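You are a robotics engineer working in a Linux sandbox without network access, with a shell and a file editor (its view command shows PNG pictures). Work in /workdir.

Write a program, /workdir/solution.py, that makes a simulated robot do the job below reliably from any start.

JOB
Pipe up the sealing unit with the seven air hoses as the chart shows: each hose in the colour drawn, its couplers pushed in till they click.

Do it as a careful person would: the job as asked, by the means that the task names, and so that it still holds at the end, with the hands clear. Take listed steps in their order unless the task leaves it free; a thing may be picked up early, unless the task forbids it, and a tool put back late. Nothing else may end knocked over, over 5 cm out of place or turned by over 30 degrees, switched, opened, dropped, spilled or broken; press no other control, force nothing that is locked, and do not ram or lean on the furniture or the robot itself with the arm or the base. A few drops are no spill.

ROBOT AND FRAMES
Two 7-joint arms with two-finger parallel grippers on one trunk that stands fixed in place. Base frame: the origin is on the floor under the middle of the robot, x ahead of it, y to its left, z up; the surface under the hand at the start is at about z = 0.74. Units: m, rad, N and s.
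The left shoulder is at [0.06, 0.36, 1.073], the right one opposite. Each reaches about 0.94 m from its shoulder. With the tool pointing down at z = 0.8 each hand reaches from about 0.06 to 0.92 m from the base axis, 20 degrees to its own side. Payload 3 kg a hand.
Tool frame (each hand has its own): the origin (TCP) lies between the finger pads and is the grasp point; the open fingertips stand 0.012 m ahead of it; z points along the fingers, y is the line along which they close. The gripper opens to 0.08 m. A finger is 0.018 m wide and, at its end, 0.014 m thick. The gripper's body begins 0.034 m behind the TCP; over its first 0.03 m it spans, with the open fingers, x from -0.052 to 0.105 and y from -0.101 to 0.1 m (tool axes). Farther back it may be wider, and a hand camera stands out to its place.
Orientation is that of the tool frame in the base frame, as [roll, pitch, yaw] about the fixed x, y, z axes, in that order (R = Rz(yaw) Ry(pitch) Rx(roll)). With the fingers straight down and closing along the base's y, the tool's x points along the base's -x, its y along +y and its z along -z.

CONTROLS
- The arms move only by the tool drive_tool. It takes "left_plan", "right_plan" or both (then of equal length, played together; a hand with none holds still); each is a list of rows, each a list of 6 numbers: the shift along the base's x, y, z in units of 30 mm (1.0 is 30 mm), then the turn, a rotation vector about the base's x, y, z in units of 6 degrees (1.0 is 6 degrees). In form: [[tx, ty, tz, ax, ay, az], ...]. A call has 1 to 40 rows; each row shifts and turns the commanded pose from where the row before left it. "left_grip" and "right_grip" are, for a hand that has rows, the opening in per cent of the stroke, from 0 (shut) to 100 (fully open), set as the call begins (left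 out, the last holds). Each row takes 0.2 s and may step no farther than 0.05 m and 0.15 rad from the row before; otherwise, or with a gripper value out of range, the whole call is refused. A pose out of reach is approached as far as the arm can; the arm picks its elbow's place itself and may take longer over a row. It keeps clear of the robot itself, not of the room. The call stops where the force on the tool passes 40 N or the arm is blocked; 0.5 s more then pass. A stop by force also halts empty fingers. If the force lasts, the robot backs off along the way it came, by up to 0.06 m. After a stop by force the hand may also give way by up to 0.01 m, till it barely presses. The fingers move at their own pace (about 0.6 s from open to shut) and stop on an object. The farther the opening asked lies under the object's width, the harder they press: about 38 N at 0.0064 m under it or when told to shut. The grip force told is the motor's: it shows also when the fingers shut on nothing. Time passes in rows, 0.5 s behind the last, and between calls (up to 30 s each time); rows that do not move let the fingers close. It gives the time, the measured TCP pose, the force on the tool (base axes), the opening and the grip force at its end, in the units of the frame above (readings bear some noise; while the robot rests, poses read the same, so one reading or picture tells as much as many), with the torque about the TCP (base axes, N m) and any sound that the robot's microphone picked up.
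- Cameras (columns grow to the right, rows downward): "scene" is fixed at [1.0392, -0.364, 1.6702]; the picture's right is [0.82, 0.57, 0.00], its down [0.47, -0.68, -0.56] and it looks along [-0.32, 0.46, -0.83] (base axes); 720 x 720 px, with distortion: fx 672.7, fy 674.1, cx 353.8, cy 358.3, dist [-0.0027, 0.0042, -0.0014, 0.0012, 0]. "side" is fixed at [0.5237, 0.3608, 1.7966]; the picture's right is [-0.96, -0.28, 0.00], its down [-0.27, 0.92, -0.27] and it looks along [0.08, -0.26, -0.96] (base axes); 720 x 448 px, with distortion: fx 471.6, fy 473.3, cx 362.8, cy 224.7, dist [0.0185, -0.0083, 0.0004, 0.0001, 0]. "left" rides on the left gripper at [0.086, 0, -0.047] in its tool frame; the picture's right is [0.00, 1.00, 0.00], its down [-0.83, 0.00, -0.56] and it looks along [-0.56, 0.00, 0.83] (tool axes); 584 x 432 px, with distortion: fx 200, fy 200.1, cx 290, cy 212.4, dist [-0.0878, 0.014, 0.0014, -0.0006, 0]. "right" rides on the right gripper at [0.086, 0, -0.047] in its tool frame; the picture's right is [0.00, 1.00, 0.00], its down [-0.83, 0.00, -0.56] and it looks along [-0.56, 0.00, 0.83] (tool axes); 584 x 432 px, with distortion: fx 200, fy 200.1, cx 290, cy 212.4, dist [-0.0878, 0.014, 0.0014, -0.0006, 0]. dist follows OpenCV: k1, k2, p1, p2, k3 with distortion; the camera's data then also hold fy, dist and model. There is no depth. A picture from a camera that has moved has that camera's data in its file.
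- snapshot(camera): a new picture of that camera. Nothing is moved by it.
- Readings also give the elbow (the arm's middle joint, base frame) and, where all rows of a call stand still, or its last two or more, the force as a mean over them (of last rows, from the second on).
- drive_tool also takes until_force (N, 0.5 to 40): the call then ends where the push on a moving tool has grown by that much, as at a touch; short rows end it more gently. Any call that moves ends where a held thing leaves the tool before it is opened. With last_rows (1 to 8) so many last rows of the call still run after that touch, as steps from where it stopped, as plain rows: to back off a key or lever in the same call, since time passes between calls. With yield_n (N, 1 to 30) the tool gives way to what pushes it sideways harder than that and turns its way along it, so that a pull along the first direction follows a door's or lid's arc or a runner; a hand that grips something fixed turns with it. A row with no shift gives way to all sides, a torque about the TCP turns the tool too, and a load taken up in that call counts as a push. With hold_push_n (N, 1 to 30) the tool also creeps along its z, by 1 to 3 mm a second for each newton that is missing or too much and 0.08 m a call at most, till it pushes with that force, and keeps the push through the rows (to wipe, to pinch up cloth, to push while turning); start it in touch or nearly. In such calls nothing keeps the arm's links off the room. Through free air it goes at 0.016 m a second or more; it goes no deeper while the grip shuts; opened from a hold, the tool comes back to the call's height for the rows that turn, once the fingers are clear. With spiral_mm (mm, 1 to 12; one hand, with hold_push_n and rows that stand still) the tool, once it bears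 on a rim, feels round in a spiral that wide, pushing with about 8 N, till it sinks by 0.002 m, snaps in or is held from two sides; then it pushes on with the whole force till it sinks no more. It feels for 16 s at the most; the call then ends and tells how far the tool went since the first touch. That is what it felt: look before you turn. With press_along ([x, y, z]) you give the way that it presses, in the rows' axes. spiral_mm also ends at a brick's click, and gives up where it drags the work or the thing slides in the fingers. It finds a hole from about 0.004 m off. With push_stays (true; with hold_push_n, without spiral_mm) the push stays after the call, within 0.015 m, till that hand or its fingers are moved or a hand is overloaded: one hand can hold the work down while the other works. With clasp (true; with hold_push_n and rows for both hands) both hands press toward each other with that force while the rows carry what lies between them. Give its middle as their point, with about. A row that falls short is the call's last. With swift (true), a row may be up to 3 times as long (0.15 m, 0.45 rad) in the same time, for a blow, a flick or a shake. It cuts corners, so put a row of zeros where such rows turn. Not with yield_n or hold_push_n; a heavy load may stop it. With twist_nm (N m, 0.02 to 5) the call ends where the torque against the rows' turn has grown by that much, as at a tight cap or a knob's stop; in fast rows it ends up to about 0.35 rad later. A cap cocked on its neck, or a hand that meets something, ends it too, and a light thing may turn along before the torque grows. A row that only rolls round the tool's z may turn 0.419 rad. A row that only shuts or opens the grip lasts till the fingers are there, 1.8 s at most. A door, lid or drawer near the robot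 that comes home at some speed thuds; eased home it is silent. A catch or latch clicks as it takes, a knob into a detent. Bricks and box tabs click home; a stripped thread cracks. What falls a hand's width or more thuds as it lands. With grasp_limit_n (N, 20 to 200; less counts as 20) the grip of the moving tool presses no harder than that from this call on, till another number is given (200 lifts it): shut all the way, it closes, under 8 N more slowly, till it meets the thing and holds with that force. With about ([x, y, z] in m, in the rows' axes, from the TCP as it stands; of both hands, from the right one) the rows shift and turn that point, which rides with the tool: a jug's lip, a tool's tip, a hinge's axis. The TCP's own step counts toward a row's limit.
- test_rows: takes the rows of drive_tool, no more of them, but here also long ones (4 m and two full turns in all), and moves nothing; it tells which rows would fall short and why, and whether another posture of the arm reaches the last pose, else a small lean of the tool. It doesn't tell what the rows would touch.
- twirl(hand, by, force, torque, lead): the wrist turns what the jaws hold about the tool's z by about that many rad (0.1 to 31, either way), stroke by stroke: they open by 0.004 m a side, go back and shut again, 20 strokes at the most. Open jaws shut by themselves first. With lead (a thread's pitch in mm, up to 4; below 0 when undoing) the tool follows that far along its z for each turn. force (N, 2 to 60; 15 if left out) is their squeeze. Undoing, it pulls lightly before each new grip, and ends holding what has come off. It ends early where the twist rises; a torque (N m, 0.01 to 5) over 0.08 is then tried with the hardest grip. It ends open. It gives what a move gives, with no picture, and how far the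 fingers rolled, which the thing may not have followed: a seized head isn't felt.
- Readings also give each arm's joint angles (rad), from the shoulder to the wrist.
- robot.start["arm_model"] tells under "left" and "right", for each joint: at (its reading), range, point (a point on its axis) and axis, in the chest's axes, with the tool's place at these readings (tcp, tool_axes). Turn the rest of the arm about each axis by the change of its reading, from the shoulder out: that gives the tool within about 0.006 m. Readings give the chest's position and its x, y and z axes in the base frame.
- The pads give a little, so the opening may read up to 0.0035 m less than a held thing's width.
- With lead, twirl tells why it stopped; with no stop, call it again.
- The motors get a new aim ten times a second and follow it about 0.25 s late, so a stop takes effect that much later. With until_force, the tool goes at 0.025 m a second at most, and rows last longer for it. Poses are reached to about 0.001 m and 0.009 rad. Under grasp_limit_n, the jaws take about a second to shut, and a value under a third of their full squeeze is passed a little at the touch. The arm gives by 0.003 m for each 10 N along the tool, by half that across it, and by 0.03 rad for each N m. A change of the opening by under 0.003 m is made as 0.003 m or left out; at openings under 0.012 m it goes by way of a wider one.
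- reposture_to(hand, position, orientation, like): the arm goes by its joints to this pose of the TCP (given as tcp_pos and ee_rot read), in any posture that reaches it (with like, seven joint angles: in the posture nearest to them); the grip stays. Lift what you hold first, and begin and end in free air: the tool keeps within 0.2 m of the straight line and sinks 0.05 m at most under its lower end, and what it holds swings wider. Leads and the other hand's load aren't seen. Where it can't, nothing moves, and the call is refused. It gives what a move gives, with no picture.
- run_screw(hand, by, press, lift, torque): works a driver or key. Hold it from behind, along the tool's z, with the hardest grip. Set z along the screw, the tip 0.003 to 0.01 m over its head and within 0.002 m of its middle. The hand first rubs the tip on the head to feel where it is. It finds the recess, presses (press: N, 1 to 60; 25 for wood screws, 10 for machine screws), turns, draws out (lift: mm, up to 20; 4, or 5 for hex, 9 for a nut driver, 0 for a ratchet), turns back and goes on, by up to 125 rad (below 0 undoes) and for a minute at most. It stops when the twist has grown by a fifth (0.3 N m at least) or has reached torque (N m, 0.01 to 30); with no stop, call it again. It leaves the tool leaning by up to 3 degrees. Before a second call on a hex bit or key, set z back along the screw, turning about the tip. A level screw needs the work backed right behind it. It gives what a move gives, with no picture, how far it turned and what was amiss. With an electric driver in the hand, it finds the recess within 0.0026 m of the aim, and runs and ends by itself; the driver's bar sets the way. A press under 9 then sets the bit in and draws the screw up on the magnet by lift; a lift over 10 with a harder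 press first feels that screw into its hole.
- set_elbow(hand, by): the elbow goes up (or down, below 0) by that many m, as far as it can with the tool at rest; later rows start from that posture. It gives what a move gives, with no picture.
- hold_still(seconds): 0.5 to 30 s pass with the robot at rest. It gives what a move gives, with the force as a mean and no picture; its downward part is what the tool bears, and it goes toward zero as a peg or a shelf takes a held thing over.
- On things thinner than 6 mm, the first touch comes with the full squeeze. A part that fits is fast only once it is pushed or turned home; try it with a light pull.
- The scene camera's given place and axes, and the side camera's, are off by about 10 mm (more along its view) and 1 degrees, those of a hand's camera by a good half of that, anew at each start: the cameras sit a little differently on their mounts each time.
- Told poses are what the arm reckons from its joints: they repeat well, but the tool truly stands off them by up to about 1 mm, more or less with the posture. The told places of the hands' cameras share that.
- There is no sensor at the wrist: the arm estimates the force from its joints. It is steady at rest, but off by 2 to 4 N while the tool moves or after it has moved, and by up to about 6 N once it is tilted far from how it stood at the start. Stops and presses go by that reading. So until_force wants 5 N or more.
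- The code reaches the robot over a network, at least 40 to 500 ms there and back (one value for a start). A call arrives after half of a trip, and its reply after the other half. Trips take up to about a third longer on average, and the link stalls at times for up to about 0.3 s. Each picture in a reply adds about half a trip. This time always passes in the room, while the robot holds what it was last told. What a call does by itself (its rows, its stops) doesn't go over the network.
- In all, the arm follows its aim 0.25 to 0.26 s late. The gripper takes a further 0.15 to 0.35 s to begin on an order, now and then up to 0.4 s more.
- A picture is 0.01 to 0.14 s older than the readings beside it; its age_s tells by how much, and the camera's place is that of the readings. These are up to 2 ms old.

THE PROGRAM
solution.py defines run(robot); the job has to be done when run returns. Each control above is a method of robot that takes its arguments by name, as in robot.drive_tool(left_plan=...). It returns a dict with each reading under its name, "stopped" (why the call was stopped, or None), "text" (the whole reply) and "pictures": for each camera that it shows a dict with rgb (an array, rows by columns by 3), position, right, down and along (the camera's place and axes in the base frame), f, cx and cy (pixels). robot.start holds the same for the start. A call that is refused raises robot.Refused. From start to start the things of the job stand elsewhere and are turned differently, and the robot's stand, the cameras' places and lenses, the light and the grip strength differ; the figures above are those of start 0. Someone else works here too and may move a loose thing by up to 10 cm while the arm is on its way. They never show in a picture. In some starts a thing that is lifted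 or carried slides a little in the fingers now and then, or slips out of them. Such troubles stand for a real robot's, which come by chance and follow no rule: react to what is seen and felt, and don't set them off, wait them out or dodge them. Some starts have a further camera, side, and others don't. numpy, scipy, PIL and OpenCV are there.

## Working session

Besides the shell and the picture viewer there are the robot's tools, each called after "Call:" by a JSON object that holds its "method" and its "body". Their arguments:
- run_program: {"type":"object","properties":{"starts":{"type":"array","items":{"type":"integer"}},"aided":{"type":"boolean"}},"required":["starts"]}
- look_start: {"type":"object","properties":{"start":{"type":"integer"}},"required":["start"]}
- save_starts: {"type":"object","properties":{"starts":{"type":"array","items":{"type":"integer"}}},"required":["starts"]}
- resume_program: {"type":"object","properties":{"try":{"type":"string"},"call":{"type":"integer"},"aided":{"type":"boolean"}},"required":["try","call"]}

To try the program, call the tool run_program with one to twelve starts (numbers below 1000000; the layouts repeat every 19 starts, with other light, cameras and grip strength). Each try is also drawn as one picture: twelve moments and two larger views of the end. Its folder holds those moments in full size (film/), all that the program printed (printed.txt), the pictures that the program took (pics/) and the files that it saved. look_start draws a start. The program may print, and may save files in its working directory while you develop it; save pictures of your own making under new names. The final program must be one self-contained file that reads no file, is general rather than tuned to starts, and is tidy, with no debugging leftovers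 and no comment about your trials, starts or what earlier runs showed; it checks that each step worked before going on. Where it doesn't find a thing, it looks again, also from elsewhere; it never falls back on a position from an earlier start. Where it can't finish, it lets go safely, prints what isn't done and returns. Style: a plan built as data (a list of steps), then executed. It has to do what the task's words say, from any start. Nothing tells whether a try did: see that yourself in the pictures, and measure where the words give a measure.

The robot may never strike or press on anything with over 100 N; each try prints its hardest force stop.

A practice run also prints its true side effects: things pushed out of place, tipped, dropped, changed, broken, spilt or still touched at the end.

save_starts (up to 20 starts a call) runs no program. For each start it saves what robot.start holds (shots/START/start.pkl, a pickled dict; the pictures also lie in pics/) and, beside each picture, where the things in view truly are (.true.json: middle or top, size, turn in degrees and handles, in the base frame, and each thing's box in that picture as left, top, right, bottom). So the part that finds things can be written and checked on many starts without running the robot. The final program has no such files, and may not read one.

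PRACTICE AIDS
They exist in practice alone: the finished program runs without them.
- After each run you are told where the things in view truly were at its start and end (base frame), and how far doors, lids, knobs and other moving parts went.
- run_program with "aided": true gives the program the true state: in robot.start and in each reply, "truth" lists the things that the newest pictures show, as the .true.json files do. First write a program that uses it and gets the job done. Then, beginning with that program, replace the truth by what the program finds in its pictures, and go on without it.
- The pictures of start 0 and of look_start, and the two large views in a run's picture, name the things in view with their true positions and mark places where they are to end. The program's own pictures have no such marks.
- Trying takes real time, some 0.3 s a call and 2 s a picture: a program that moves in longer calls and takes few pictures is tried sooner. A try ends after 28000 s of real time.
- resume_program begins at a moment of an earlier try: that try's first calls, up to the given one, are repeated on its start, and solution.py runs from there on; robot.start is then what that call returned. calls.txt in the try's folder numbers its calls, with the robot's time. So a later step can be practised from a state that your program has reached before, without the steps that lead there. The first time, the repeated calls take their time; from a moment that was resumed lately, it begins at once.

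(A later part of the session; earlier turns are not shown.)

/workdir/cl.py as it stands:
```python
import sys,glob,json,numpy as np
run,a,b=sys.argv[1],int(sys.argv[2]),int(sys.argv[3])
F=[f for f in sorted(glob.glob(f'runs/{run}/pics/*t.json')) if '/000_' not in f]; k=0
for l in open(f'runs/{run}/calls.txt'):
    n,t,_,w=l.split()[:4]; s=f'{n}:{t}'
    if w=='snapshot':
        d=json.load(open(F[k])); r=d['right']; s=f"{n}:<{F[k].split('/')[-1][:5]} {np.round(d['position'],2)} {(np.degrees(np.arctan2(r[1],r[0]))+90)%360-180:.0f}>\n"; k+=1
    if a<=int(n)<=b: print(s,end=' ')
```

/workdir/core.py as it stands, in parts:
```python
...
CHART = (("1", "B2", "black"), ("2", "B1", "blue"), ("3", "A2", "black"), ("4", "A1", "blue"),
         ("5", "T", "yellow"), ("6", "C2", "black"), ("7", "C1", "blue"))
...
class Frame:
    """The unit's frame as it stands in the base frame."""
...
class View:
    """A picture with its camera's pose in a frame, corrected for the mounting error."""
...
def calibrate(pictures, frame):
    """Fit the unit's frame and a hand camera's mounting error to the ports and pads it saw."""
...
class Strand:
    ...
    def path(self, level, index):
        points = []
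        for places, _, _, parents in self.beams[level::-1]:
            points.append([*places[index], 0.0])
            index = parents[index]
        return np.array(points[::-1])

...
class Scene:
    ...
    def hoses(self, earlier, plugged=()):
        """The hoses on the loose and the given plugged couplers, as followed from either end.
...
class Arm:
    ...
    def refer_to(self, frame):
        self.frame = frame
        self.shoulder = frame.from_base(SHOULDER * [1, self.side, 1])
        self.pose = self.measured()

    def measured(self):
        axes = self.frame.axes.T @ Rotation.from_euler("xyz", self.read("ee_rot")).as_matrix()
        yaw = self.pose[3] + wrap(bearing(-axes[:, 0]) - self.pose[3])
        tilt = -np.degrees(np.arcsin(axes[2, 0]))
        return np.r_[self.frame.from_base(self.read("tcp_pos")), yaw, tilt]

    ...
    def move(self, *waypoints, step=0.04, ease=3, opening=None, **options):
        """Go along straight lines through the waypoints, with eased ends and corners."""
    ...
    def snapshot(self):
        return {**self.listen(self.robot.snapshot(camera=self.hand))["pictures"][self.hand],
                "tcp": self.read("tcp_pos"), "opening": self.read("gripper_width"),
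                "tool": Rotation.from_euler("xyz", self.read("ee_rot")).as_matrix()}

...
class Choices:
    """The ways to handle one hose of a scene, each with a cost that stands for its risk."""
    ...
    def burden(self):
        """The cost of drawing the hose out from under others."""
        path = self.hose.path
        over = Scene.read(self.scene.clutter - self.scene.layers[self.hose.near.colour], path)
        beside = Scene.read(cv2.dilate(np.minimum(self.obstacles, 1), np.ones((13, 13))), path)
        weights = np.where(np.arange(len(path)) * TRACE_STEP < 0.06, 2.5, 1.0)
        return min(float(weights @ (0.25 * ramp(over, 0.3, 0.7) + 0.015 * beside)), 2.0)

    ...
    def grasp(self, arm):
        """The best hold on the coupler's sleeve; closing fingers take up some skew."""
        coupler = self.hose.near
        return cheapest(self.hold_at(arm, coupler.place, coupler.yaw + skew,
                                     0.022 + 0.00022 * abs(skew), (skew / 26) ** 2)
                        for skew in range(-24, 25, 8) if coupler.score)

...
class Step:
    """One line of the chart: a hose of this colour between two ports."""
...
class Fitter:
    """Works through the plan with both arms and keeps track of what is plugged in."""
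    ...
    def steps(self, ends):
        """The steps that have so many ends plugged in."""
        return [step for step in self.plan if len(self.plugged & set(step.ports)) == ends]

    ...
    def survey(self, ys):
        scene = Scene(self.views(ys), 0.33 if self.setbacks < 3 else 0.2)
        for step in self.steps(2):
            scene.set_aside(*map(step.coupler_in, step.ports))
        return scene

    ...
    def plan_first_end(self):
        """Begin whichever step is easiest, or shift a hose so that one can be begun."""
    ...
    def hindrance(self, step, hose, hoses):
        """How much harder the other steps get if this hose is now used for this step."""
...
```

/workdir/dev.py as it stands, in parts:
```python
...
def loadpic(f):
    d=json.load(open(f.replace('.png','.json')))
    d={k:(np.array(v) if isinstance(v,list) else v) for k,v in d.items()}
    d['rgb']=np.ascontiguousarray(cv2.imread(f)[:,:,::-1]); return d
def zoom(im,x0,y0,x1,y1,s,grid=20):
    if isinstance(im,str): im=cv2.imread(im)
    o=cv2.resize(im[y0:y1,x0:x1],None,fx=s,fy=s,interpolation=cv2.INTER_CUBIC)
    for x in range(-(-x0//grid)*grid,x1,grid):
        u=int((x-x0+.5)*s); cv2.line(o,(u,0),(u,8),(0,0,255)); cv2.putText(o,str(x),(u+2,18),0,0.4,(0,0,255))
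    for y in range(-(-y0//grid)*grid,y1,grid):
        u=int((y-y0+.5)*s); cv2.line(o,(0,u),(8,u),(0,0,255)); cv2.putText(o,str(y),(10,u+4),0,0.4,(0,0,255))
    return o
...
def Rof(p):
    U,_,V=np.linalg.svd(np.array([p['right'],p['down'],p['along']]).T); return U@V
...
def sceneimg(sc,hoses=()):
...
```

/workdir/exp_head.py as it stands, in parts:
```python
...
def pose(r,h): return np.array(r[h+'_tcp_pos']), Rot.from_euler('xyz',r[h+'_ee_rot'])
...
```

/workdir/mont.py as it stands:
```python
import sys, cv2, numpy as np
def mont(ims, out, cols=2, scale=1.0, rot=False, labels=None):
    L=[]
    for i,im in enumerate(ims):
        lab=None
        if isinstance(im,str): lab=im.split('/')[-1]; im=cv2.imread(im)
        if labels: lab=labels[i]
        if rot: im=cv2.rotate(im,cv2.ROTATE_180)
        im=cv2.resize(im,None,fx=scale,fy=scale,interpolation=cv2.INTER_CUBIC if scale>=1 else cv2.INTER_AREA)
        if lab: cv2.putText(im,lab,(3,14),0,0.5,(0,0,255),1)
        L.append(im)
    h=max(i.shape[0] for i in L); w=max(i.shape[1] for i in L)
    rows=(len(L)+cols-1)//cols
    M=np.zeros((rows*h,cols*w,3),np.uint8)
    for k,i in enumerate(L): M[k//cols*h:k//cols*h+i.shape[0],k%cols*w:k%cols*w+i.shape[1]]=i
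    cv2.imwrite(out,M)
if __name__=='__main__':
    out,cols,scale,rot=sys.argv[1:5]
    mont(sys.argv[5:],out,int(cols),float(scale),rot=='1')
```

```bash
cd /workdir && python3 cl.py 034_start137 70 102; ls runs/034_start137/film; R=runs/034_start137; python3 mont.py v/a.png 2 1.3 1 $R/pics/077_right.png $R/pics/080_right.png $R/pics/098_right.png $R/pics/028_right.png; echo; python3 cl.py 034_start143 235 300;
```

```text
70:210.7 71:214.1 72:218.9 73:220.5 74:225.1 75:226.7 76:228.1 77:230.1 78:231.8 79:<098_r [ 0.45 -0.23  1.02] -0>
 80:237.3 81:<100_r [ 0.43 -0.27  0.89] -93>
 82:240.3 83:242.9 84:244.0 85:248.7 86:250.3 87:251.1 88:255.6 89:257.1 90:258.5 91:260.4 92:262.4 93:<114_r [ 0.45 -0.28  1.02] -0>
 94:264.9 95:<116_r [0.45 0.05 1.02] -0>
 96:268.2 97:270.0 98:<120_l [0.45 0.38 1.02] -0>
 99:277.6 100:279.6 101:<123_r [ 0.5  -0.39  0.89] -10>
 102:282.1 00_0s.png
01_44s.png
02_104s.png
03_154s.png
04_203s.png
05_256s.png
06_332s.png
07_416s.png
08_518s.png
09_680s.png
10_861s.png
11_1046s.png

235:650.0 236:<272_r [0.55 0.   1.02] 0>
 237:653.2 238:655.0 239:<275_l [0.55 0.33 1.03] 0>
 240:668.2 241:671.2 242:<278_r [ 0.58 -0.15  0.89] 67>
 243:679.1 244:<281_r [ 0.55 -0.27  1.02] 0>
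 245:681.6 246:<283_r [0.55 0.06 1.02] 0>
 247:685.1 248:686.7 249:<286_l [0.55 0.39 1.03] 0>
 250:700.9 251:703.1 252:<289_r [ 0.46 -0.27  0.89] -16>
 253:707.3 254:709.9 255:710.9 256:712.5 257:714.5 258:<295_r [ 0.6  -0.45  1.03] -0>
 259:717.7 260:<298_r [ 0.6  -0.12  1.03] 0>
 261:721.4 262:723.7 263:<301_l [0.6  0.21 1.03] 0>
 264:737.8 265:740.0 266:<304_r [ 0.48 -0.32  0.89] 26>
 267:746.6 268:749.3 269:750.3 270:753.6 271:758.0 272:760.4 273:763.7 274:767.3 275:768.3 276:769.9 277:772.2 278:<317_r [ 0.6  -0.45  1.03] -0>
 279:774.7 280:<319_r [ 0.6  -0.12  1.03] -0>
 281:778.3 282:780.0 283:782.4 284:<323_l [0.6  0.21 1.03] -0>
 285:794.5 286:798.6 287:<327_r [ 0.54 -0.09  0.89] 83>
 288:803.6 289:806.2 290:807.4 291:810.9 292:815.3 293:819.1 294:822.4 295:827.2 296:828.8 297:829.5 298:834.3 299:835.5 300:836.8 
```

View /workdir/v/a.png

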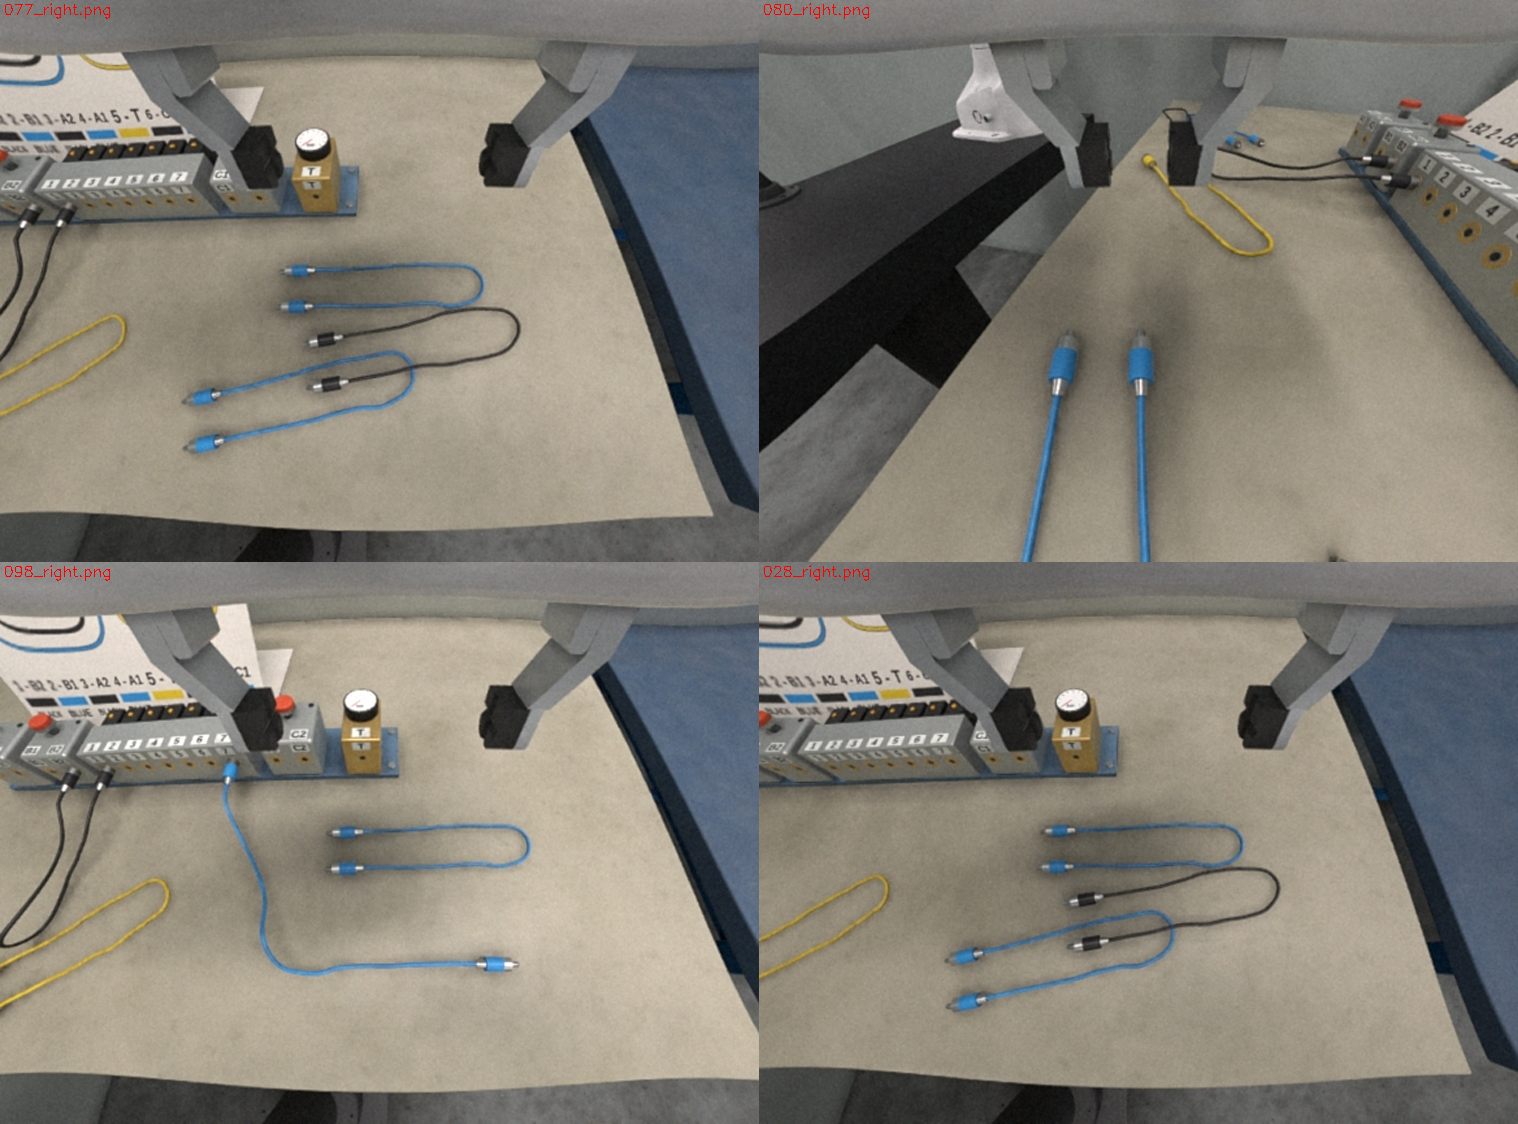

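```bash
cd /workdir && R=runs/034_start143; python3 cl.py 034_start143 298 340; grep -n -i "force\|stop" $R/calls.txt | grep -v until_force | head -5 | cut -c1-200;  python3 mont.py v/a.png 3 1.0 1 $R/pics/281_right.png $R/pics/289_right.png $R/pics/295_right.png $R/pics/304_right.png $R/pics/319_right.png $R/pics/327_right.png $(ls $R/pics/3[45]*_right.png | head -3)
```

```text
298:834.3 299:835.5 300:836.8 301:839.6 302:<342_r [ 0.55 -0.24  1.02] 0>
 303:846.8 304:<345_r [ 0.55 -0.17  1.02] 0>
 305:852.7 306:<347_r [ 0.6  -0.35  1.03] 0>
 307:858.9 308:<349_r [ 0.6  -0.11  1.03] 1>
 309:866.3 310:<351_r [ 0.55 -0.29  1.02] -0>
 311:872.5 312:<353_r [ 0.48 -0.23  1.02] 0>
 313:879.0 314:<355_r [ 0.55 -0.23  1.02] 0>
 315:885.5 316:<357_r [ 0.55 -0.17  1.02] 0>
 317:891.9 318:<360_r [ 0.6  -0.35  1.03] 0>
 319:898.0 320:<362_r [ 0.6  -0.11  1.03] -0>
 321:904.3 322:<364_r [ 0.55 -0.29  1.02] 0>
 323:910.3 324:<366_r [ 0.48 -0.23  1.02] 0>
 325:916.5 326:<368_r [ 0.55 -0.23  1.02] 0>
 327:922.7 328:<370_r [ 0.55 -0.17  1.02] 0>
 329:930.0 330:<372_r [ 0.6  -0.35  1.03] 0>
 331:937.3 332:<374_r [ 0.6  -0.11  1.03] -0>
 333:946.2 334:<377_r [ 0.55 -0.29  1.02] -0>
 335:952.9 336:<379_r [ 0.48 -0.23  1.02] 0>
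 337:959.1 338:<381_r [ 0.55 -0.23  1.02] 0>
 339:966.9 
```

View /workdir/v/a.png

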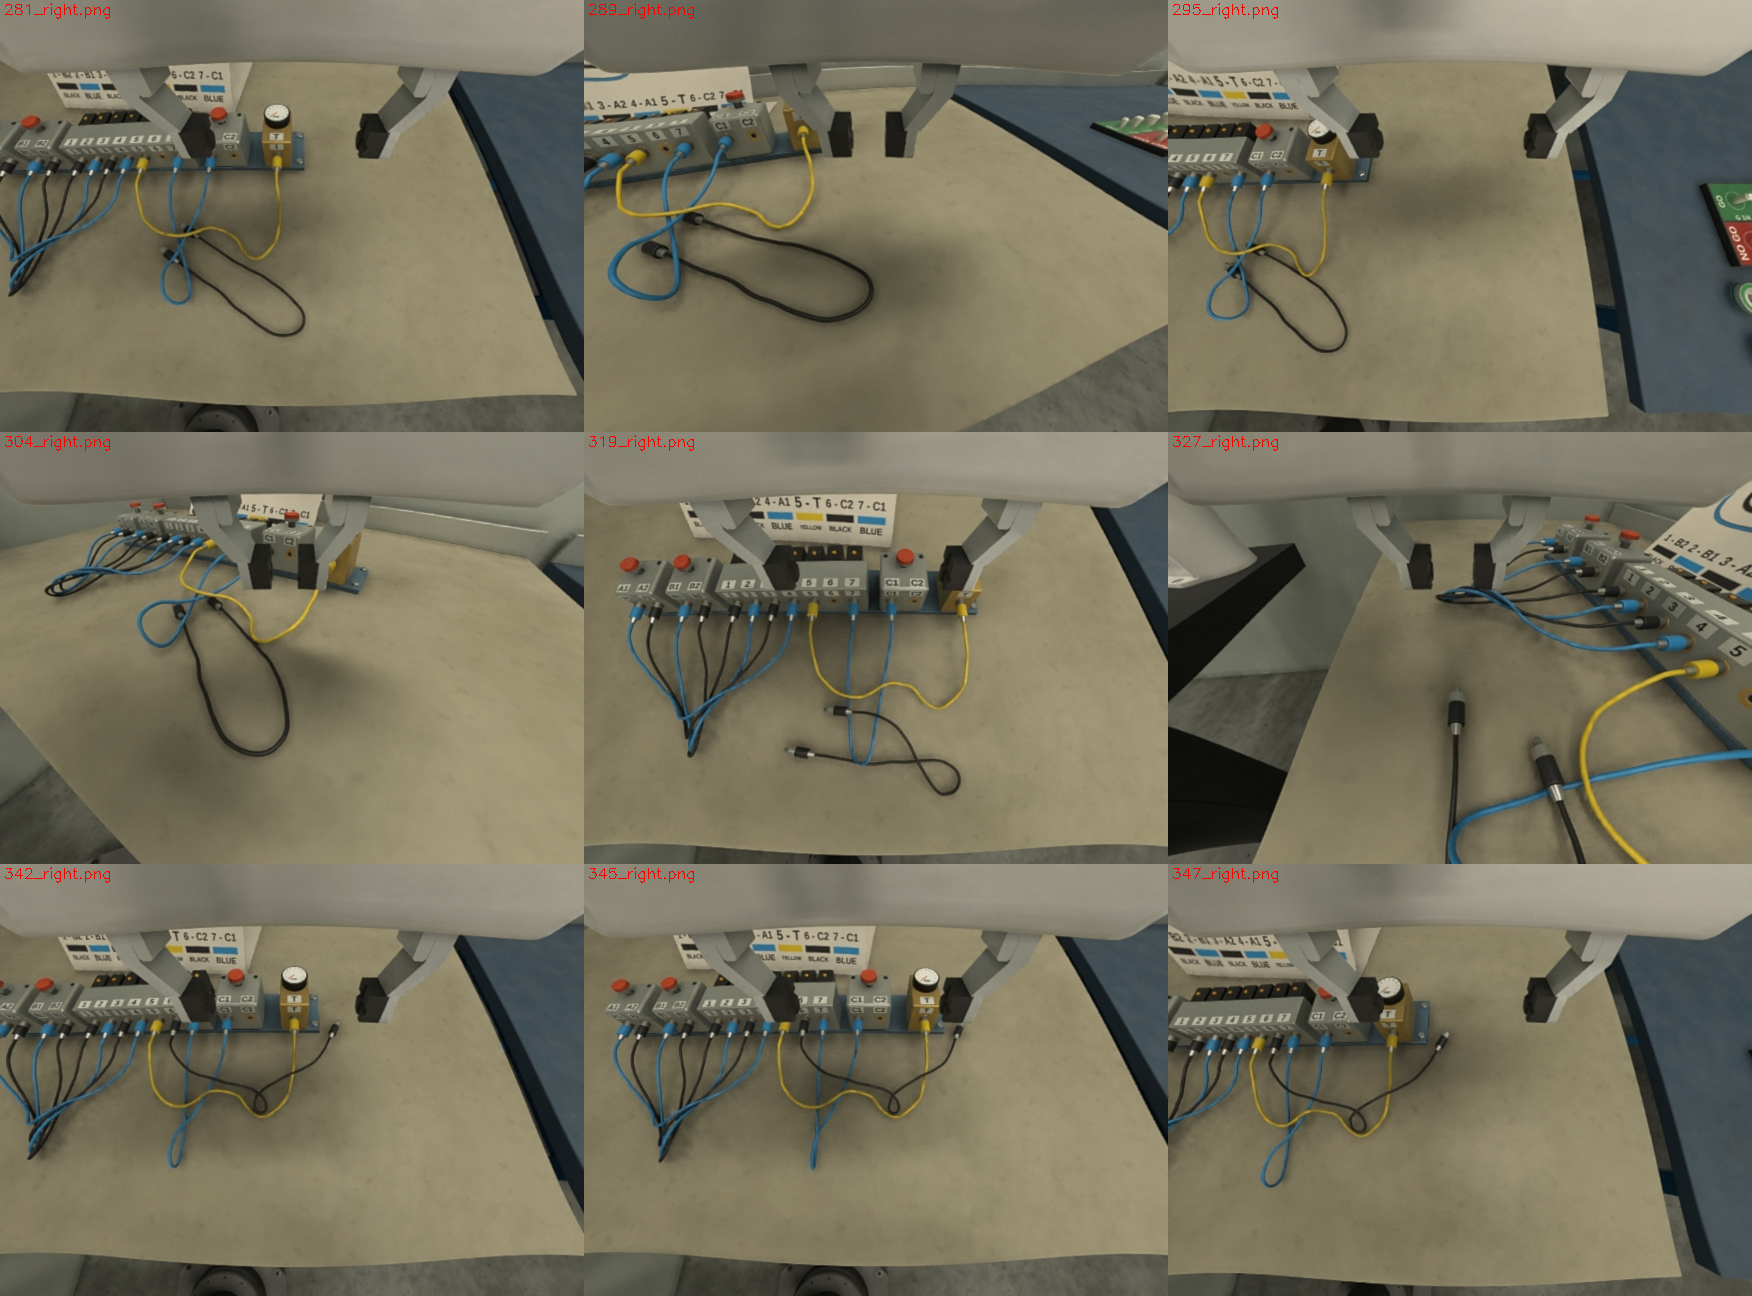

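```bash
cd /workdir && python3 cl.py 034_start137 58 80; sed -n 64,76p runs/034_start137/calls.txt | cut -c1-260; cat runs/034_start137/pics/077_right.json; cat dev.py | head -60; cat ed.py; cat rep.py
```

```text
58:172.5 59:<073_l [0.45 0.05 1.02] -0>
 60:175.9 61:177.7 62:<077_r [ 0.45 -0.28  1.02] -0>
 63:191.9 64:<080_r [ 0.45 -0.16  0.89] 104>
 65:195.0 66:197.6 67:198.8 68:202.9 69:207.3 70:210.7 71:214.1 72:218.9 73:220.5 74:225.1 75:226.7 76:228.1 77:230.1 78:231.8 79:<098_r [ 0.45 -0.23  1.02] -0>
 80:237.3 64 192.0 s snapshot
65 195.0 s drive_tool
66 197.6 s drive_tool
67 198.8 s drive_tool
68 202.9 s drive_tool
69 207.3 s drive_tool
70 210.7 s drive_tool
71 214.1 s drive_tool
72 218.9 s drive_tool
73 220.5 s drive_tool
74 225.1 s drive_tool
75 226.7 s drive_tool
76 228.1 s drive_tool
{"position": [0.4524, -0.2801, 1.0237], "right": [0.0009, 1.0, -0.0032], "down": [0.9252, 0.0004, 0.3794], "along": [0.3794, -0.0033, -0.9252], "f": 200.0, "cx": 290.0, "cy": 212.4, "fy": 200.1, "dist": [-0.0878, 0.014, 0.0014, -0.0006, 0], "model": "radial", "age_s": 0.03}import numpy as np, cv2, json, pickle, glob
from mont import mont
def loadpic(f):
    d=json.load(open(f.replace('.png','.json')))
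    d={k:(np.array(v) if isinstance(v,list) else v) for k,v in d.items()}
    d['rgb']=np.ascontiguousarray(cv2.imread(f)[:,:,::-1]); return d
def zoom(im,x0,y0,x1,y1,s,grid=20):
    if isinstance(im,str): im=cv2.imread(im)
    o=cv2.resize(im[y0:y1,x0:x1],None,fx=s,fy=s,interpolation=cv2.INTER_CUBIC)
    for x in range(-(-x0//grid)*grid,x1,grid):
        u=int((x-x0+.5)*s); cv2.line(o,(u,0),(u,8),(0,0,255)); cv2.putText(o,str(x),(u+2,18),0,0.4,(0,0,255))
    for y in range(-(-y0//grid)*grid,y1,grid):
        u=int((y-y0+.5)*s); cv2.line(o,(0,u),(8,u),(0,0,255)); cv2.putText(o,str(y),(10,u+4),0,0.4,(0,0,255))
    return o
def Kof(p): return np.array([[p['f'],0,p['cx']],[0,p['fy'],p['cy']],[0,0,1.]])
def Rof(p):
    U,_,V=np.linalg.svd(np.array([p['right'],p['down'],p['along']]).T); return U@V
def rays(p,uv):
    n=cv2.undistortPointsIter(np.array(uv,float).reshape(-1,1,2),Kof(p),p['dist'],None,None,(3,50,1e-9)).reshape(-1,2)
    d=np.c_[n,np.ones(len(n))]@Rof(p).T
    return d/np.linalg.norm(d,axis=1)[:,None]
def tri(os,ds):
    A=sum(np.eye(3)-np.outer(d,d) for d in ds); b=sum((np.eye(3)-np.outer(d,d))@o for o,d in zip(os,ds))
    return np.linalg.solve(A,b)
def proj(p,X,R=None,t=None):
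    R=Rof(p) if R is None else R; t=p['position'] if t is None else t
    c=(np.asarray(X)-t)@R; x=c[...,0]/c[...,2]; y=c[...,1]/c[...,2]
    k1,k2,p1,p2,k3=p['dist']; r2=x*x+y*y; g=1+r2*(k1+r2*(k2+r2*k3))
    return np.stack([p['f']*(x*g+2*p1*x*y+p2*(r2+2*x*x))+p['cx'],p['fy']*(y*g+p1*(r2+2*y*y)+2*p2*x*y)+p['cy']],-1)
def topimg(tv,layers=False):
    if layers:
        L=tv.layers; im=np.full(tv.seen.shape+(3,),200.)
        for n,c in (('steel',(255,0,255)),('black',(0,0,0)),('blue',(255,100,0)),('yellow',(0,200,255))):
            im+=L[n][...,None]*(np.array(c)-200.)
    else: im=tv.shades[...,::-1]*140
    im=np.clip(im*(0.5+0.5*tv.seen[...,None]),0,255).astype(np.uint8)
    return np.ascontiguousarray(im[::-1,::-1])
def tpx(p): 
    p=np.asarray(p); return (int(round(1279-(p[1]+0.64)*1000)),int(round(619-(p[0]+0.42)*1000)))
def drawc(im,cs,txt=True):
    for c in cs:
        d=np.array([np.cos(np.radians(c.yaw)),np.sin(np.radians(c.yaw)),0])
        cv2.line(im,tpx(c.place),tpx(c.place+0.04*d),(0,0,255),1,cv2.LINE_AA); cv2.circle(im,tpx(c.place),2,(0,255,0),-1)
        if txt: cv2.putText(im,'%.2f'%c.score,tpx(c.place+[0.012,0,0]),0,0.45,(0,0,200),1)
    return im
def sceneimg(sc,hoses=()):
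    import core
    sl=np.array([core.distance(t.POINTS,t.view.origin)/t.view.origin[2]+9.0*~t.seen for t in sc.tops]).argmin(0)[::-1,::-1]
    im=np.ascontiguousarray(np.choose(sl[...,None],[topimg(t) for t in sc.tops]))
    cols=[(0,0,255),(0,255,0),(255,0,255),(0,140,255),(255,255,0),(255,255,255),(128,0,255),(0,255,255)]; done=[]
    for h in hoses:
        if h.near in done: continue
        done+=[h.near,h.far]
        cv2.polylines(im,[np.array([tpx(p) for p in h.path])],False,cols[len(done)//2%8],1,cv2.LINE_AA)
        cv2.putText(im,'%.0f/%d%s'%(h.doubt,len(h.path)*4,'' if h.far else '?'),tpx(h.path[len(h.path)//2]),0,0.55,cols[len(done)//2%8],1)
    return drawc(im,sc.couplers)
def sub(f,a,b):
    s=open(f).read(); assert s.count(a)==1,(f,a,s.count(a)); open(f,'w').write(s.replace(a,b))
def between(f,a,b,new):
    s=open(f).read(); i=s.index(a); j=s.index(b,i); open(f,'w').write(s[:i]+new+s[j:])
import sys,glob,re,numpy as np
for f in sorted(glob.glob(f'runs/{sys.argv[1]}*/out.txt')):
    T=open(f).read(); L=T.split('\n')
    E={h:np.array([[float(x) for x in m] for m in re.findall(rf'c(\d+)\]\s+\. {h} .*Ey (\S+) as (\S+)',T)] or [[0,0,0]]) for h in 'lr'}
    print('==',f.split('/')[1],'maxEy %.3f@%d'%(E['l'][:,1].max(),E['l'][E['l'][:,1].argmax(),0]),'aside',[(float(e[:,2].min()),float(e[:,2].max())) for e in E.values()],'REP',T.count('REP'),'ELB',T.count('ELB'),'shifts',T.count(' shift '),'pushes',T.count('first touch'),L[-2])
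    for l in L:
        if re.search(r"trying|FEEL|not |INSPECT \{|CRASH|giving",l) and '    . ' not in l: print('   ',l[:150])
        elif re.search(r'refused|heard: (?!snap )|blocked|passed 40|limit',l): print('   ',re.sub(r' +',' ',re.sub(r'err .*? F','F',re.sub(r'Ey .*?\]','',l)))[:230])
```

View /workdir/runs/034_start137/film/04_203s.png

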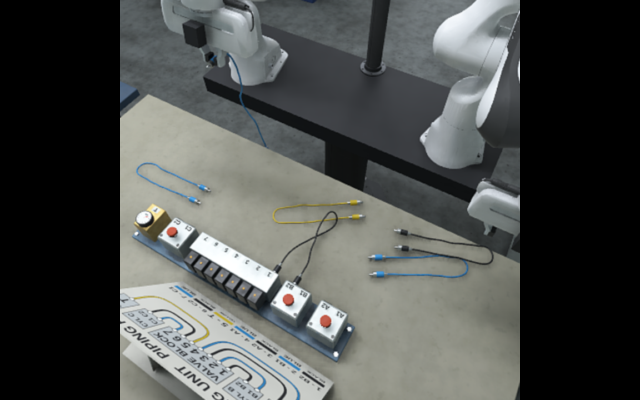

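```bash
cd /workdir && cat > sc.py <<'E'
"""pictures and state of a self-contained run"""
import os,sys; sys.path.insert(0,'/workdir')
from dev import *
import core
from core import *
np.set_printoptions(precision=3,suppress=True,linewidth=200)
_p=pickle.load(open(sorted(glob.glob('/workdir/runs/033_start121/dbg/*.pkl'))[0],'rb'))[1]
RT=_p['tool'].T@Rof(_p); PT=_p['tool'].T@(np.array(_p['position'])-_p['tcp'])
def pic(run,name,opening=0.08):
    f=glob.glob(f'/workdir/runs/{run}/pics/{name}*.png')[0]; p=loadpic(f)
    p['tool']=Rof(p)@RT.T; p['tcp']=p['position']-p['tool']@PT; p['opening']=opening; p['hand']='left' if 'left' in f else 'right'; return p
def cal(run,face,yc):
    f=f'/workdir/runs/{run}/cal.pkl'
    if not os.path.exists(f):
        C={}
        for h in ('left','right'):
            N=[os.path.basename(x)[:-4] for x in sorted(glob.glob(f'/workdir/runs/{run}/pics/*_{h}.png'))[1:5]]
            fr,m,ok=calibrate([pic(run,n) for n in N],Frame(face,yc,0.74,0)); assert ok
            C[h]=(np.r_[fr.origin,fr.yaw],m)
        pickle.dump(C,open(f,'wb'))
    return pickle.load(open(f,'rb'))
def sview(run,name,opening=0.08):
    p=pic(run,name,opening); fr,m=cal(run,0,0)[p['hand']]; return View(p,Frame(*fr),m)
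class Fake:
    start=pickle.load(open(sorted(glob.glob('/workdir/shots/*/start.pkl'))[0],'rb'))
def setup(f,run,plugged):
    C=cal(run,0,0)
    for a in f.arms: a.refer_to(Frame(*C[a.hand][0])); a.mount=C[a.hand][1]
    f.plugged|=set(plugged); return f
def fitter(run,plugged):
    return setup(Fitter(Fake,[Step((a,b),c) for a,b,c in CHART]),run,plugged)
E
cat > t40.py <<'E'
from sc import *
print(cal('034_start137',.66,.05)); print(cal('034_start143',.76,0))
run='034_start137'; f=fitter(run,['1','B2'])
V=[sview(run,n) for n in ('071','073','077')]
f.views=lambda ys:V
sc=f.survey(0); H=sc.hoses([])
cv2.imwrite('v/a.png',sceneimg(sc,H))
for h in H:
    c=Choices(f,sc,h); print(h.near.colour,h.near.place[:2],'burden %.2f'%c.burden(),[g and round(g.cost,2) for g in (c.grasp(a) for a in f.arms)],[round(f.hindrance(s,h,H),2) for s in f.steps(0) if s.colour==h.near.colour])
s,m=f.plan_first_end(); print(s,m.cost,m.hold.pose,m.port)
for l in m.legs: print(np.array(l.waypoints),l.step)
E
python3 t40.py
```

```text
{'left': (array([ 0.659,  0.051,  0.74 , -0.057]), array([-0.003, -0.002,  0.002, -0.005,  0.002, -0.005])), 'right': (array([ 0.661,  0.05 ,  0.739, -0.114]), array([-0.   , -0.004, -0.002,  0.002,  0.009,  0.003]))}
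{'left': (array([ 0.76 , -0.   ,  0.74 ,  0.089]), array([ 0.002, -0.003, -0.003, -0.004, -0.   , -0.   ])), 'right': (array([0.759, 0.001, 0.738, 0.052]), array([-0.004,  0.   , -0.011,  0.004, -0.003, -0.006]))}
yellow [-0.253  0.175] burden 0.10 [np.float64(2.69), np.float64(1.83)] [2.95]
yellow [-0.29  0.15] burden 0.04 [np.float64(0.91), np.float64(0.36)] [3.55]
blue [-0.225 -0.146] burden 0.20 [np.float64(0.37), np.float64(0.13)] [0.24, 1.68, np.float64(-0.69)]
blue [-0.268 -0.157] burden 0.20 [np.float64(0.37), np.float64(0.12)] [0.53, 1.97, np.float64(-0.39)]
black [-0.208 -0.278] burden 0.38 [None, np.float64(2.58)] [2.48, np.float64(1.03)]
black [-0.163 -0.27 ] burden 0.34 [None, np.float64(1.79)] [2.35, np.float64(0.9)]
black [-0.233  0.323] burden 0.66 [np.float64(2.11), None] [np.float64(1.33), 2.88]
black [-0.273  0.303] burden 0.48 [np.float64(0.08), None] [np.float64(1.06), 2.61]
blue [-0.126 -0.234] burden 0.14 [np.float64(1.12), np.float64(0.1)] [0.24, 1.68, np.float64(0.43)]
blue [-0.081 -0.232] burden 0.14 [None, None] [0.24, 1.68, np.float64(0.43)]
blue [-0.179  0.277] burden 2.00 [np.float64(0.08), None] [np.float64(0.34), np.float64(0.88), 2.04]
blue [-0.141  0.299] burden 2.00 [np.float64(0.07), None] [np.float64(0.7), np.float64(1.24), 2.4]
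blue hose from 7 to C1 1.2393649372298832 [ -0.225  -0.146   0.015 104.5    10.   ] 7
[[ -0.225  -0.146   0.075 104.5    10.   ]
 [ -0.223  -0.157   0.394   0.     10.   ]] 0.04
[[-0.223 -0.157  0.469  0.    10.   ]] 0.004
[[-0.223 -0.157  0.509  0.    10.   ]
 [-0.175 -0.4    0.509  0.    10.   ]
 [-0.175 -0.4    0.476  0.    10.   ]] 0.04
[[-0.175 -0.4    0.436  0.    10.   ]] 0.003
[[-0.174 -0.38   0.436  0.    10.   ]
 [-0.169 -0.28   0.39   0.    10.   ]
 [-0.165 -0.193  0.3    0.    10.   ]
 [-0.06  -0.09   0.09   0.    10.   ]] 0.03
```

View /workdir/v/a.png

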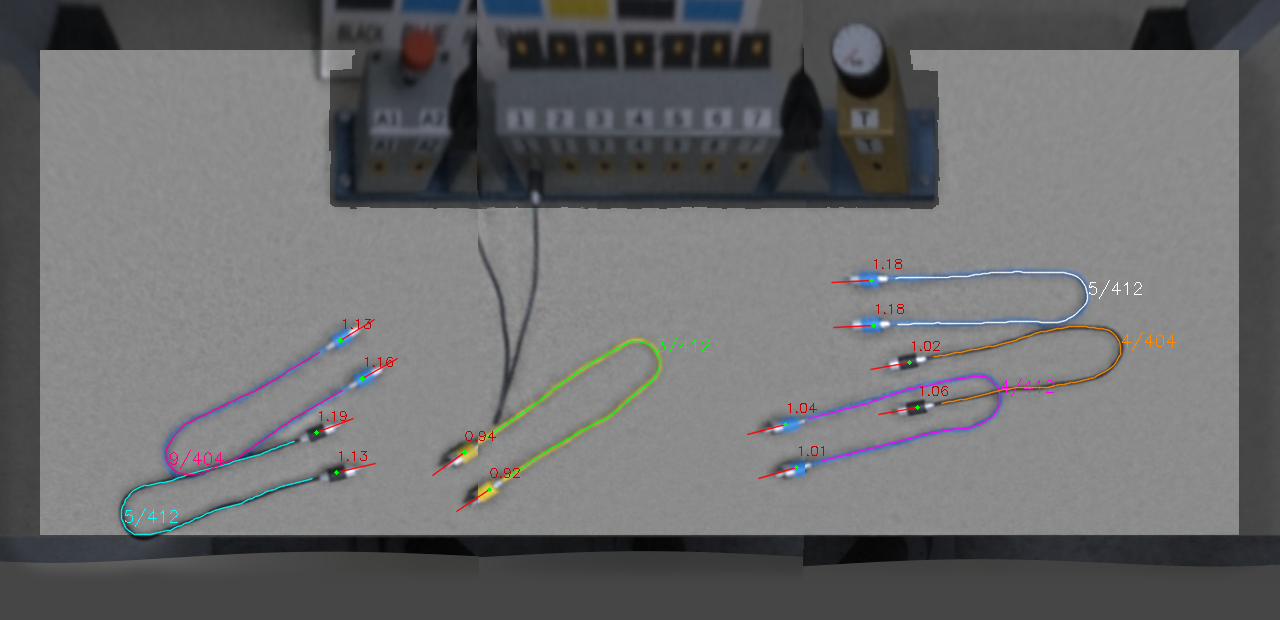

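```bash
cd /workdir && cat > solution.py <<'E'
import sys; sys.path.insert(0,'/workdir')
from sc import *
def run(robot):
    f=setup(Fitter(robot,[Step((a,b),c) for a,b,c in CHART]),'034_start137',['1','B2'])
    a=f.arms[1]; a.pose[3]=104; a.pose=a.measured(); p=a.pose.copy(); print(p)
    path=np.array([p,p+[0,0,.06,0,0],[-0.223,-0.157,0.394,0,10]])
    a.move(path[1],ease=1); robot.snapshot(camera='scene')
    for q in np.linspace(path[1],path[2],9)[1:]:
        a.move(q,ease=1); robot.snapshot(camera='scene'); print(f.sounds)
E
python3 - <<'E'
from dev import *
cv2.imwrite('v/b.png',cv2.rotate(zoom('runs/034_start137/pics/077_right.png',170,70,450,240,5),cv2.ROTATE_180))
E
```

```text
(no output)
```

Call:
{"method": "resume_program", "body": {"try": "034_start137", "call": 67}}

```text
start 137: the program ran to its end; ended at 209 s after 18 calls; force stops 0; side effects: air black hose a on the floor; air black hose b on the floor; air blue hose b is still touched; picture: runs/035_start137/film.png
truly, at the start (base frame, m): black air hose middle [0.369, 0.477, 0.744]; black coupler middle [0.388, 0.349, 0.747], turned -170.0 degrees; black coupler middle [0.429, 0.369, 0.747], turned -158.0 degrees; blue air hose middle [0.443, -0.218, 0.743]; blue coupler middle [0.39, -0.103, 0.747], turned 157.0 degrees; blue coupler middle [0.433, -0.092, 0.747], turned 164.0 degrees; black air hose middle [0.545, 0.44, 0.743]; black coupler middle [0.576, 0.316, 0.747], turned 30.0 degrees; black coupler middle [0.617, 0.335, 0.747], turned -176.0 degrees; blue air hose middle [0.44, 0.441, 0.743]; blue coupler middle [0.484, 0.323, 0.747], turned -164.0 degrees; blue coupler middle [0.522, 0.345, 0.747], turned -164.0 degrees; yellow air hose middle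 [0.455, 0.114, 0.743]; yellow coupler middle [0.367, 0.204, 0.747], turned 160.0 degrees; yellow coupler middle [0.404, 0.229, 0.747], turned -172.0 degrees; black air hose middle [0.496, -0.341, 0.744]
truly, at the end (base frame, m): black air hose middle [0.369, 0.477, 0.744]; black coupler middle [0.388, 0.349, 0.747], turned -170.0 degrees; black coupler middle [0.429, 0.369, 0.747], turned -158.0 degrees; blue air hose middle [0.355, -0.117, 0.938]; blue coupler middle [0.311, -0.111, 0.712], turned 7.0 degrees; blue coupler middle [0.442, -0.107, 1.126], turned 80.0 degrees; black air hose middle [0.528, 0.17, 0.768]; black coupler middle [0.648, 0.195, 0.782], turned 106.0 degrees; black coupler middle [0.648, 0.14, 0.782], turned 90.0 degrees; blue air hose middle [0.44, 0.441, 0.743]; blue coupler middle [0.484, 0.323, 0.747], turned -165.0 degrees; blue coupler middle [0.522, 0.345, 0.747], turned -176.0 degrees; yellow air hose middle [0.455, 0.114, 0.743]; yellow coupler middle [0.367, 0.204, 0.747], turned -180.0 degrees; yellow coupler middle [0.404, 0.229, 0.747], turned 61.0 degrees; black air hose middle [0.497, -0.239, 0.003]
[ -0.226  -0.146   0.016 105.515   9.969]
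set()
set()
set()
set()
set()
{'heard', 'thud'}
{'heard', 'thud'}
{'heard', 'thud'}
```

View /workdir/v/b.png

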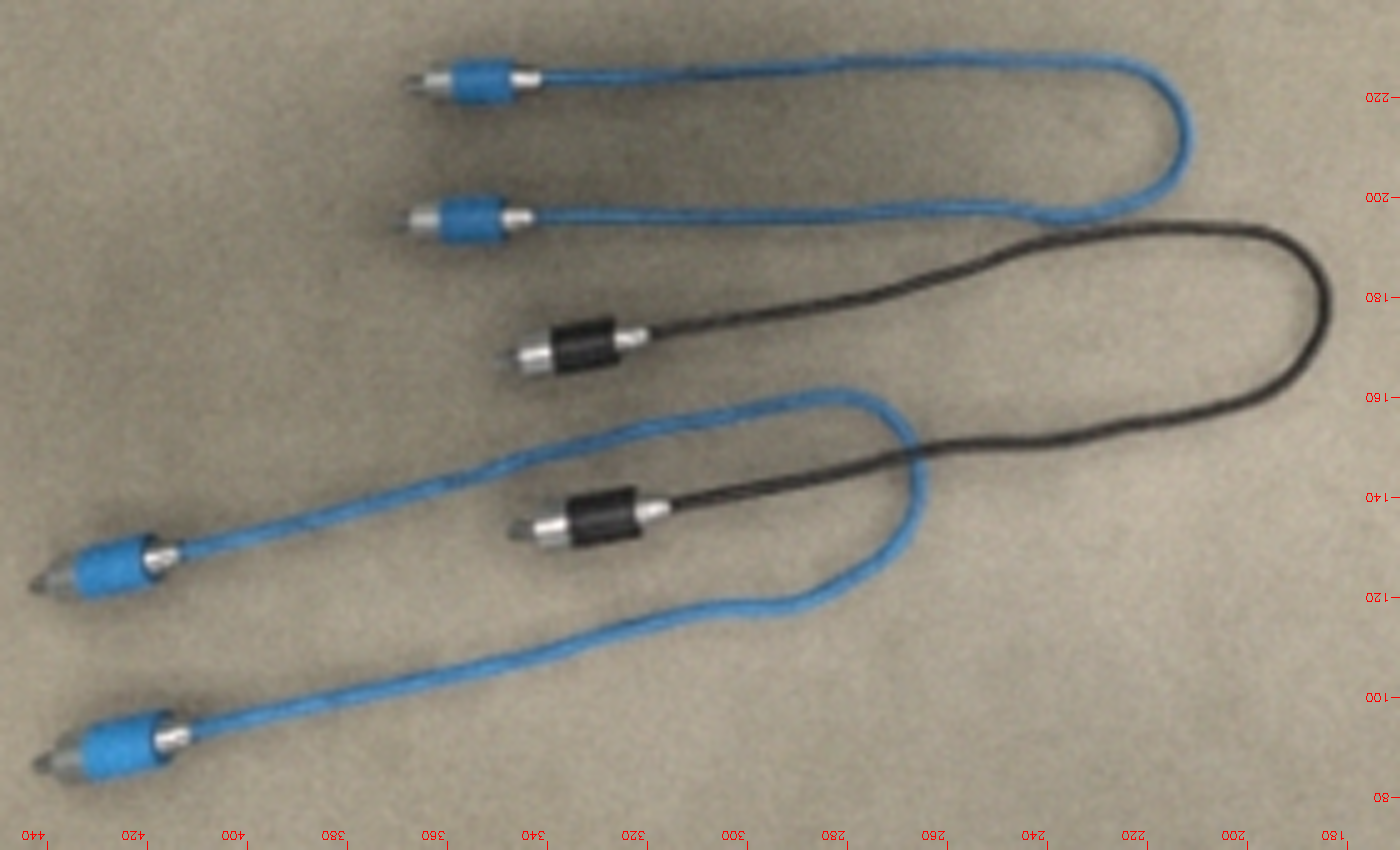

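```bash
cd /workdir && python3 - <<'E'
from dev import *
F=sorted(f for f in glob.glob('runs/035_start137/pics/*scene.png'))[-9:]
print(F)
mont([cv2.imread(f)[60:400,0:340] for f in F],'v/a.png',3,1.4)
E
```

```text
['runs/035_start137/pics/086_scene.png', 'runs/035_start137/pics/088_scene.png', 'runs/035_start137/pics/090_scene.png', 'runs/035_start137/pics/092_scene.png', 'runs/035_start137/pics/094_scene.png', 'runs/035_start137/pics/096_scene.png', 'runs/035_start137/pics/098_scene.png', 'runs/035_start137/pics/100_scene.png', 'runs/035_start137/pics/102_scene.png']
```

View /workdir/v/a.png

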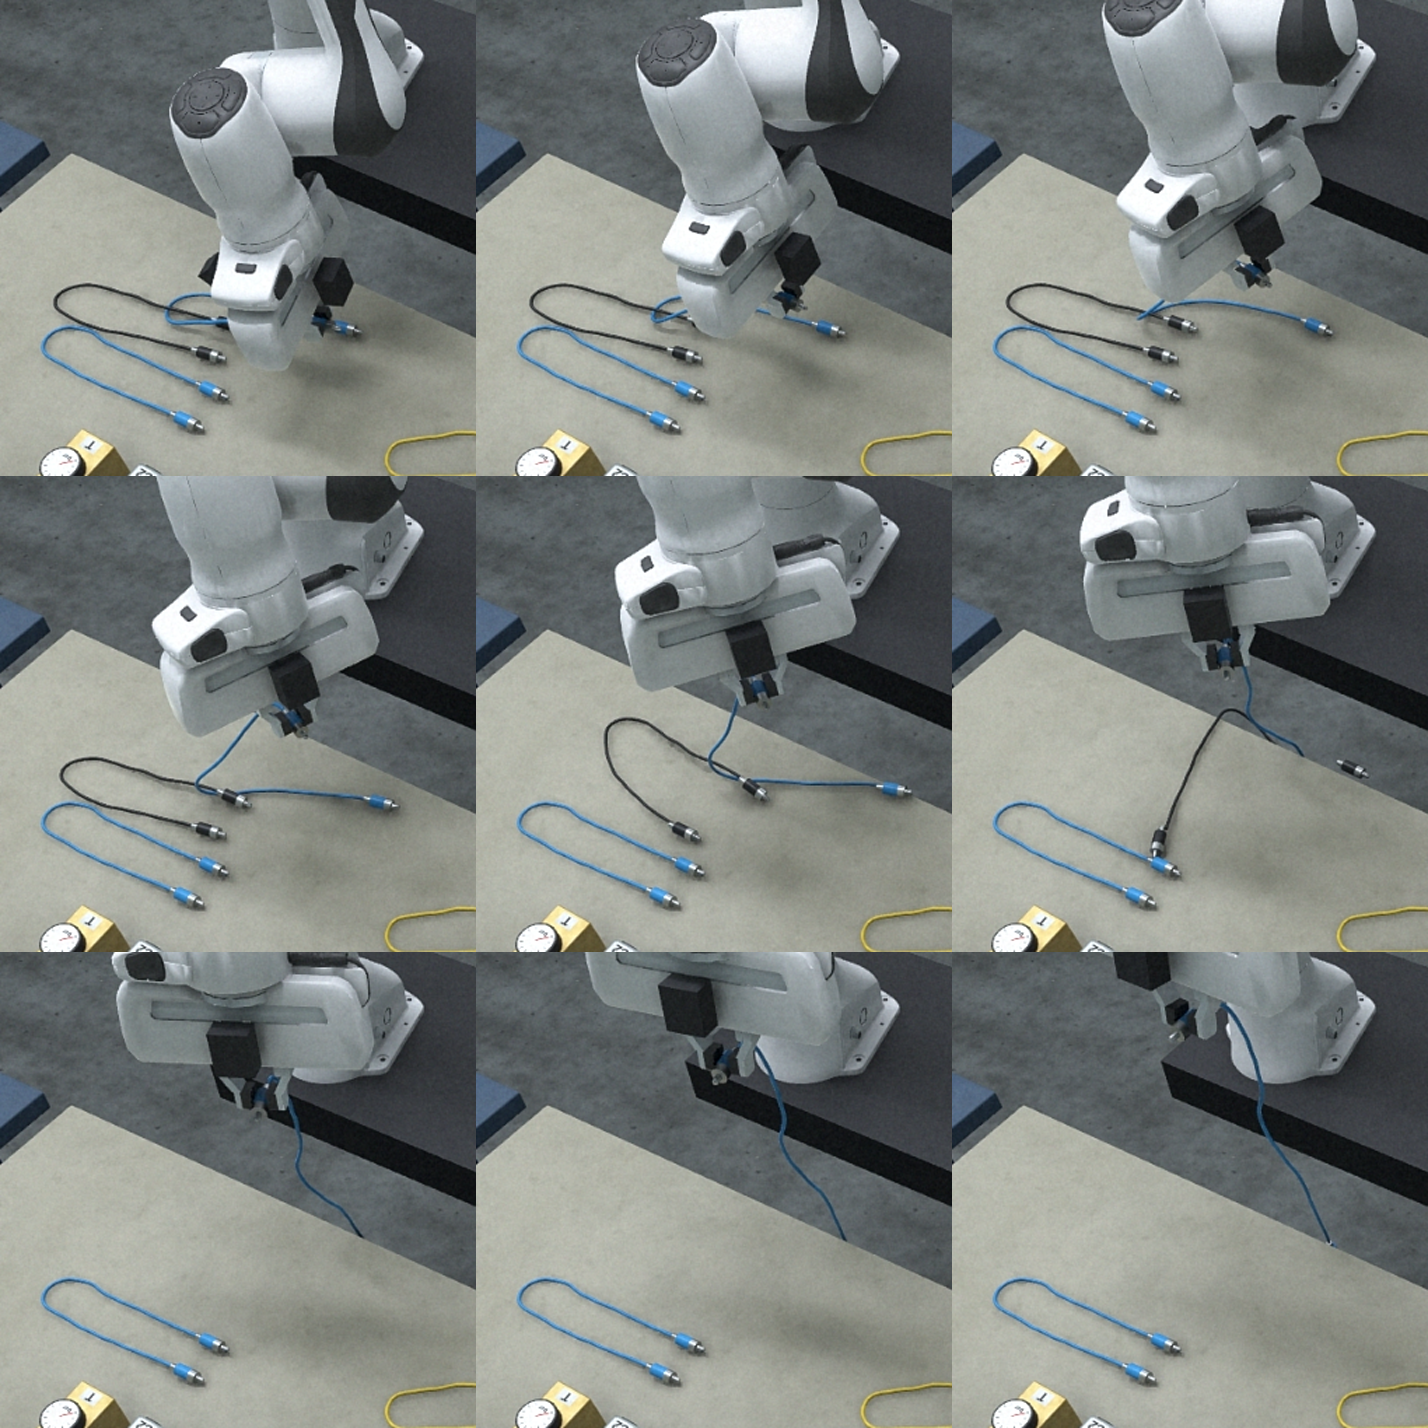

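```bash
cd /workdir && cat > solution.py <<'E'
import sys; sys.path.insert(0,'/workdir')
from sc import *
def run(robot):
    f=setup(Fitter(robot,[Step((a,b),c) for a,b,c in CHART]),'034_start137',['1','B2'])
    a=f.arms[1]; a.pose[3]=104; a.pose=a.measured(); p=a.pose.copy(); print(p)
    path=np.array([p,p+[0,0,.06,0,0],[-0.12,-0.157,0.394,0,10]])
    a.move(path[1],ease=1); robot.snapshot(camera='scene')
    for q in np.linspace(path[1],path[2],9)[1:]:
        a.move(q,ease=1); robot.snapshot(camera='scene')
E
```

```text
(no output)
```

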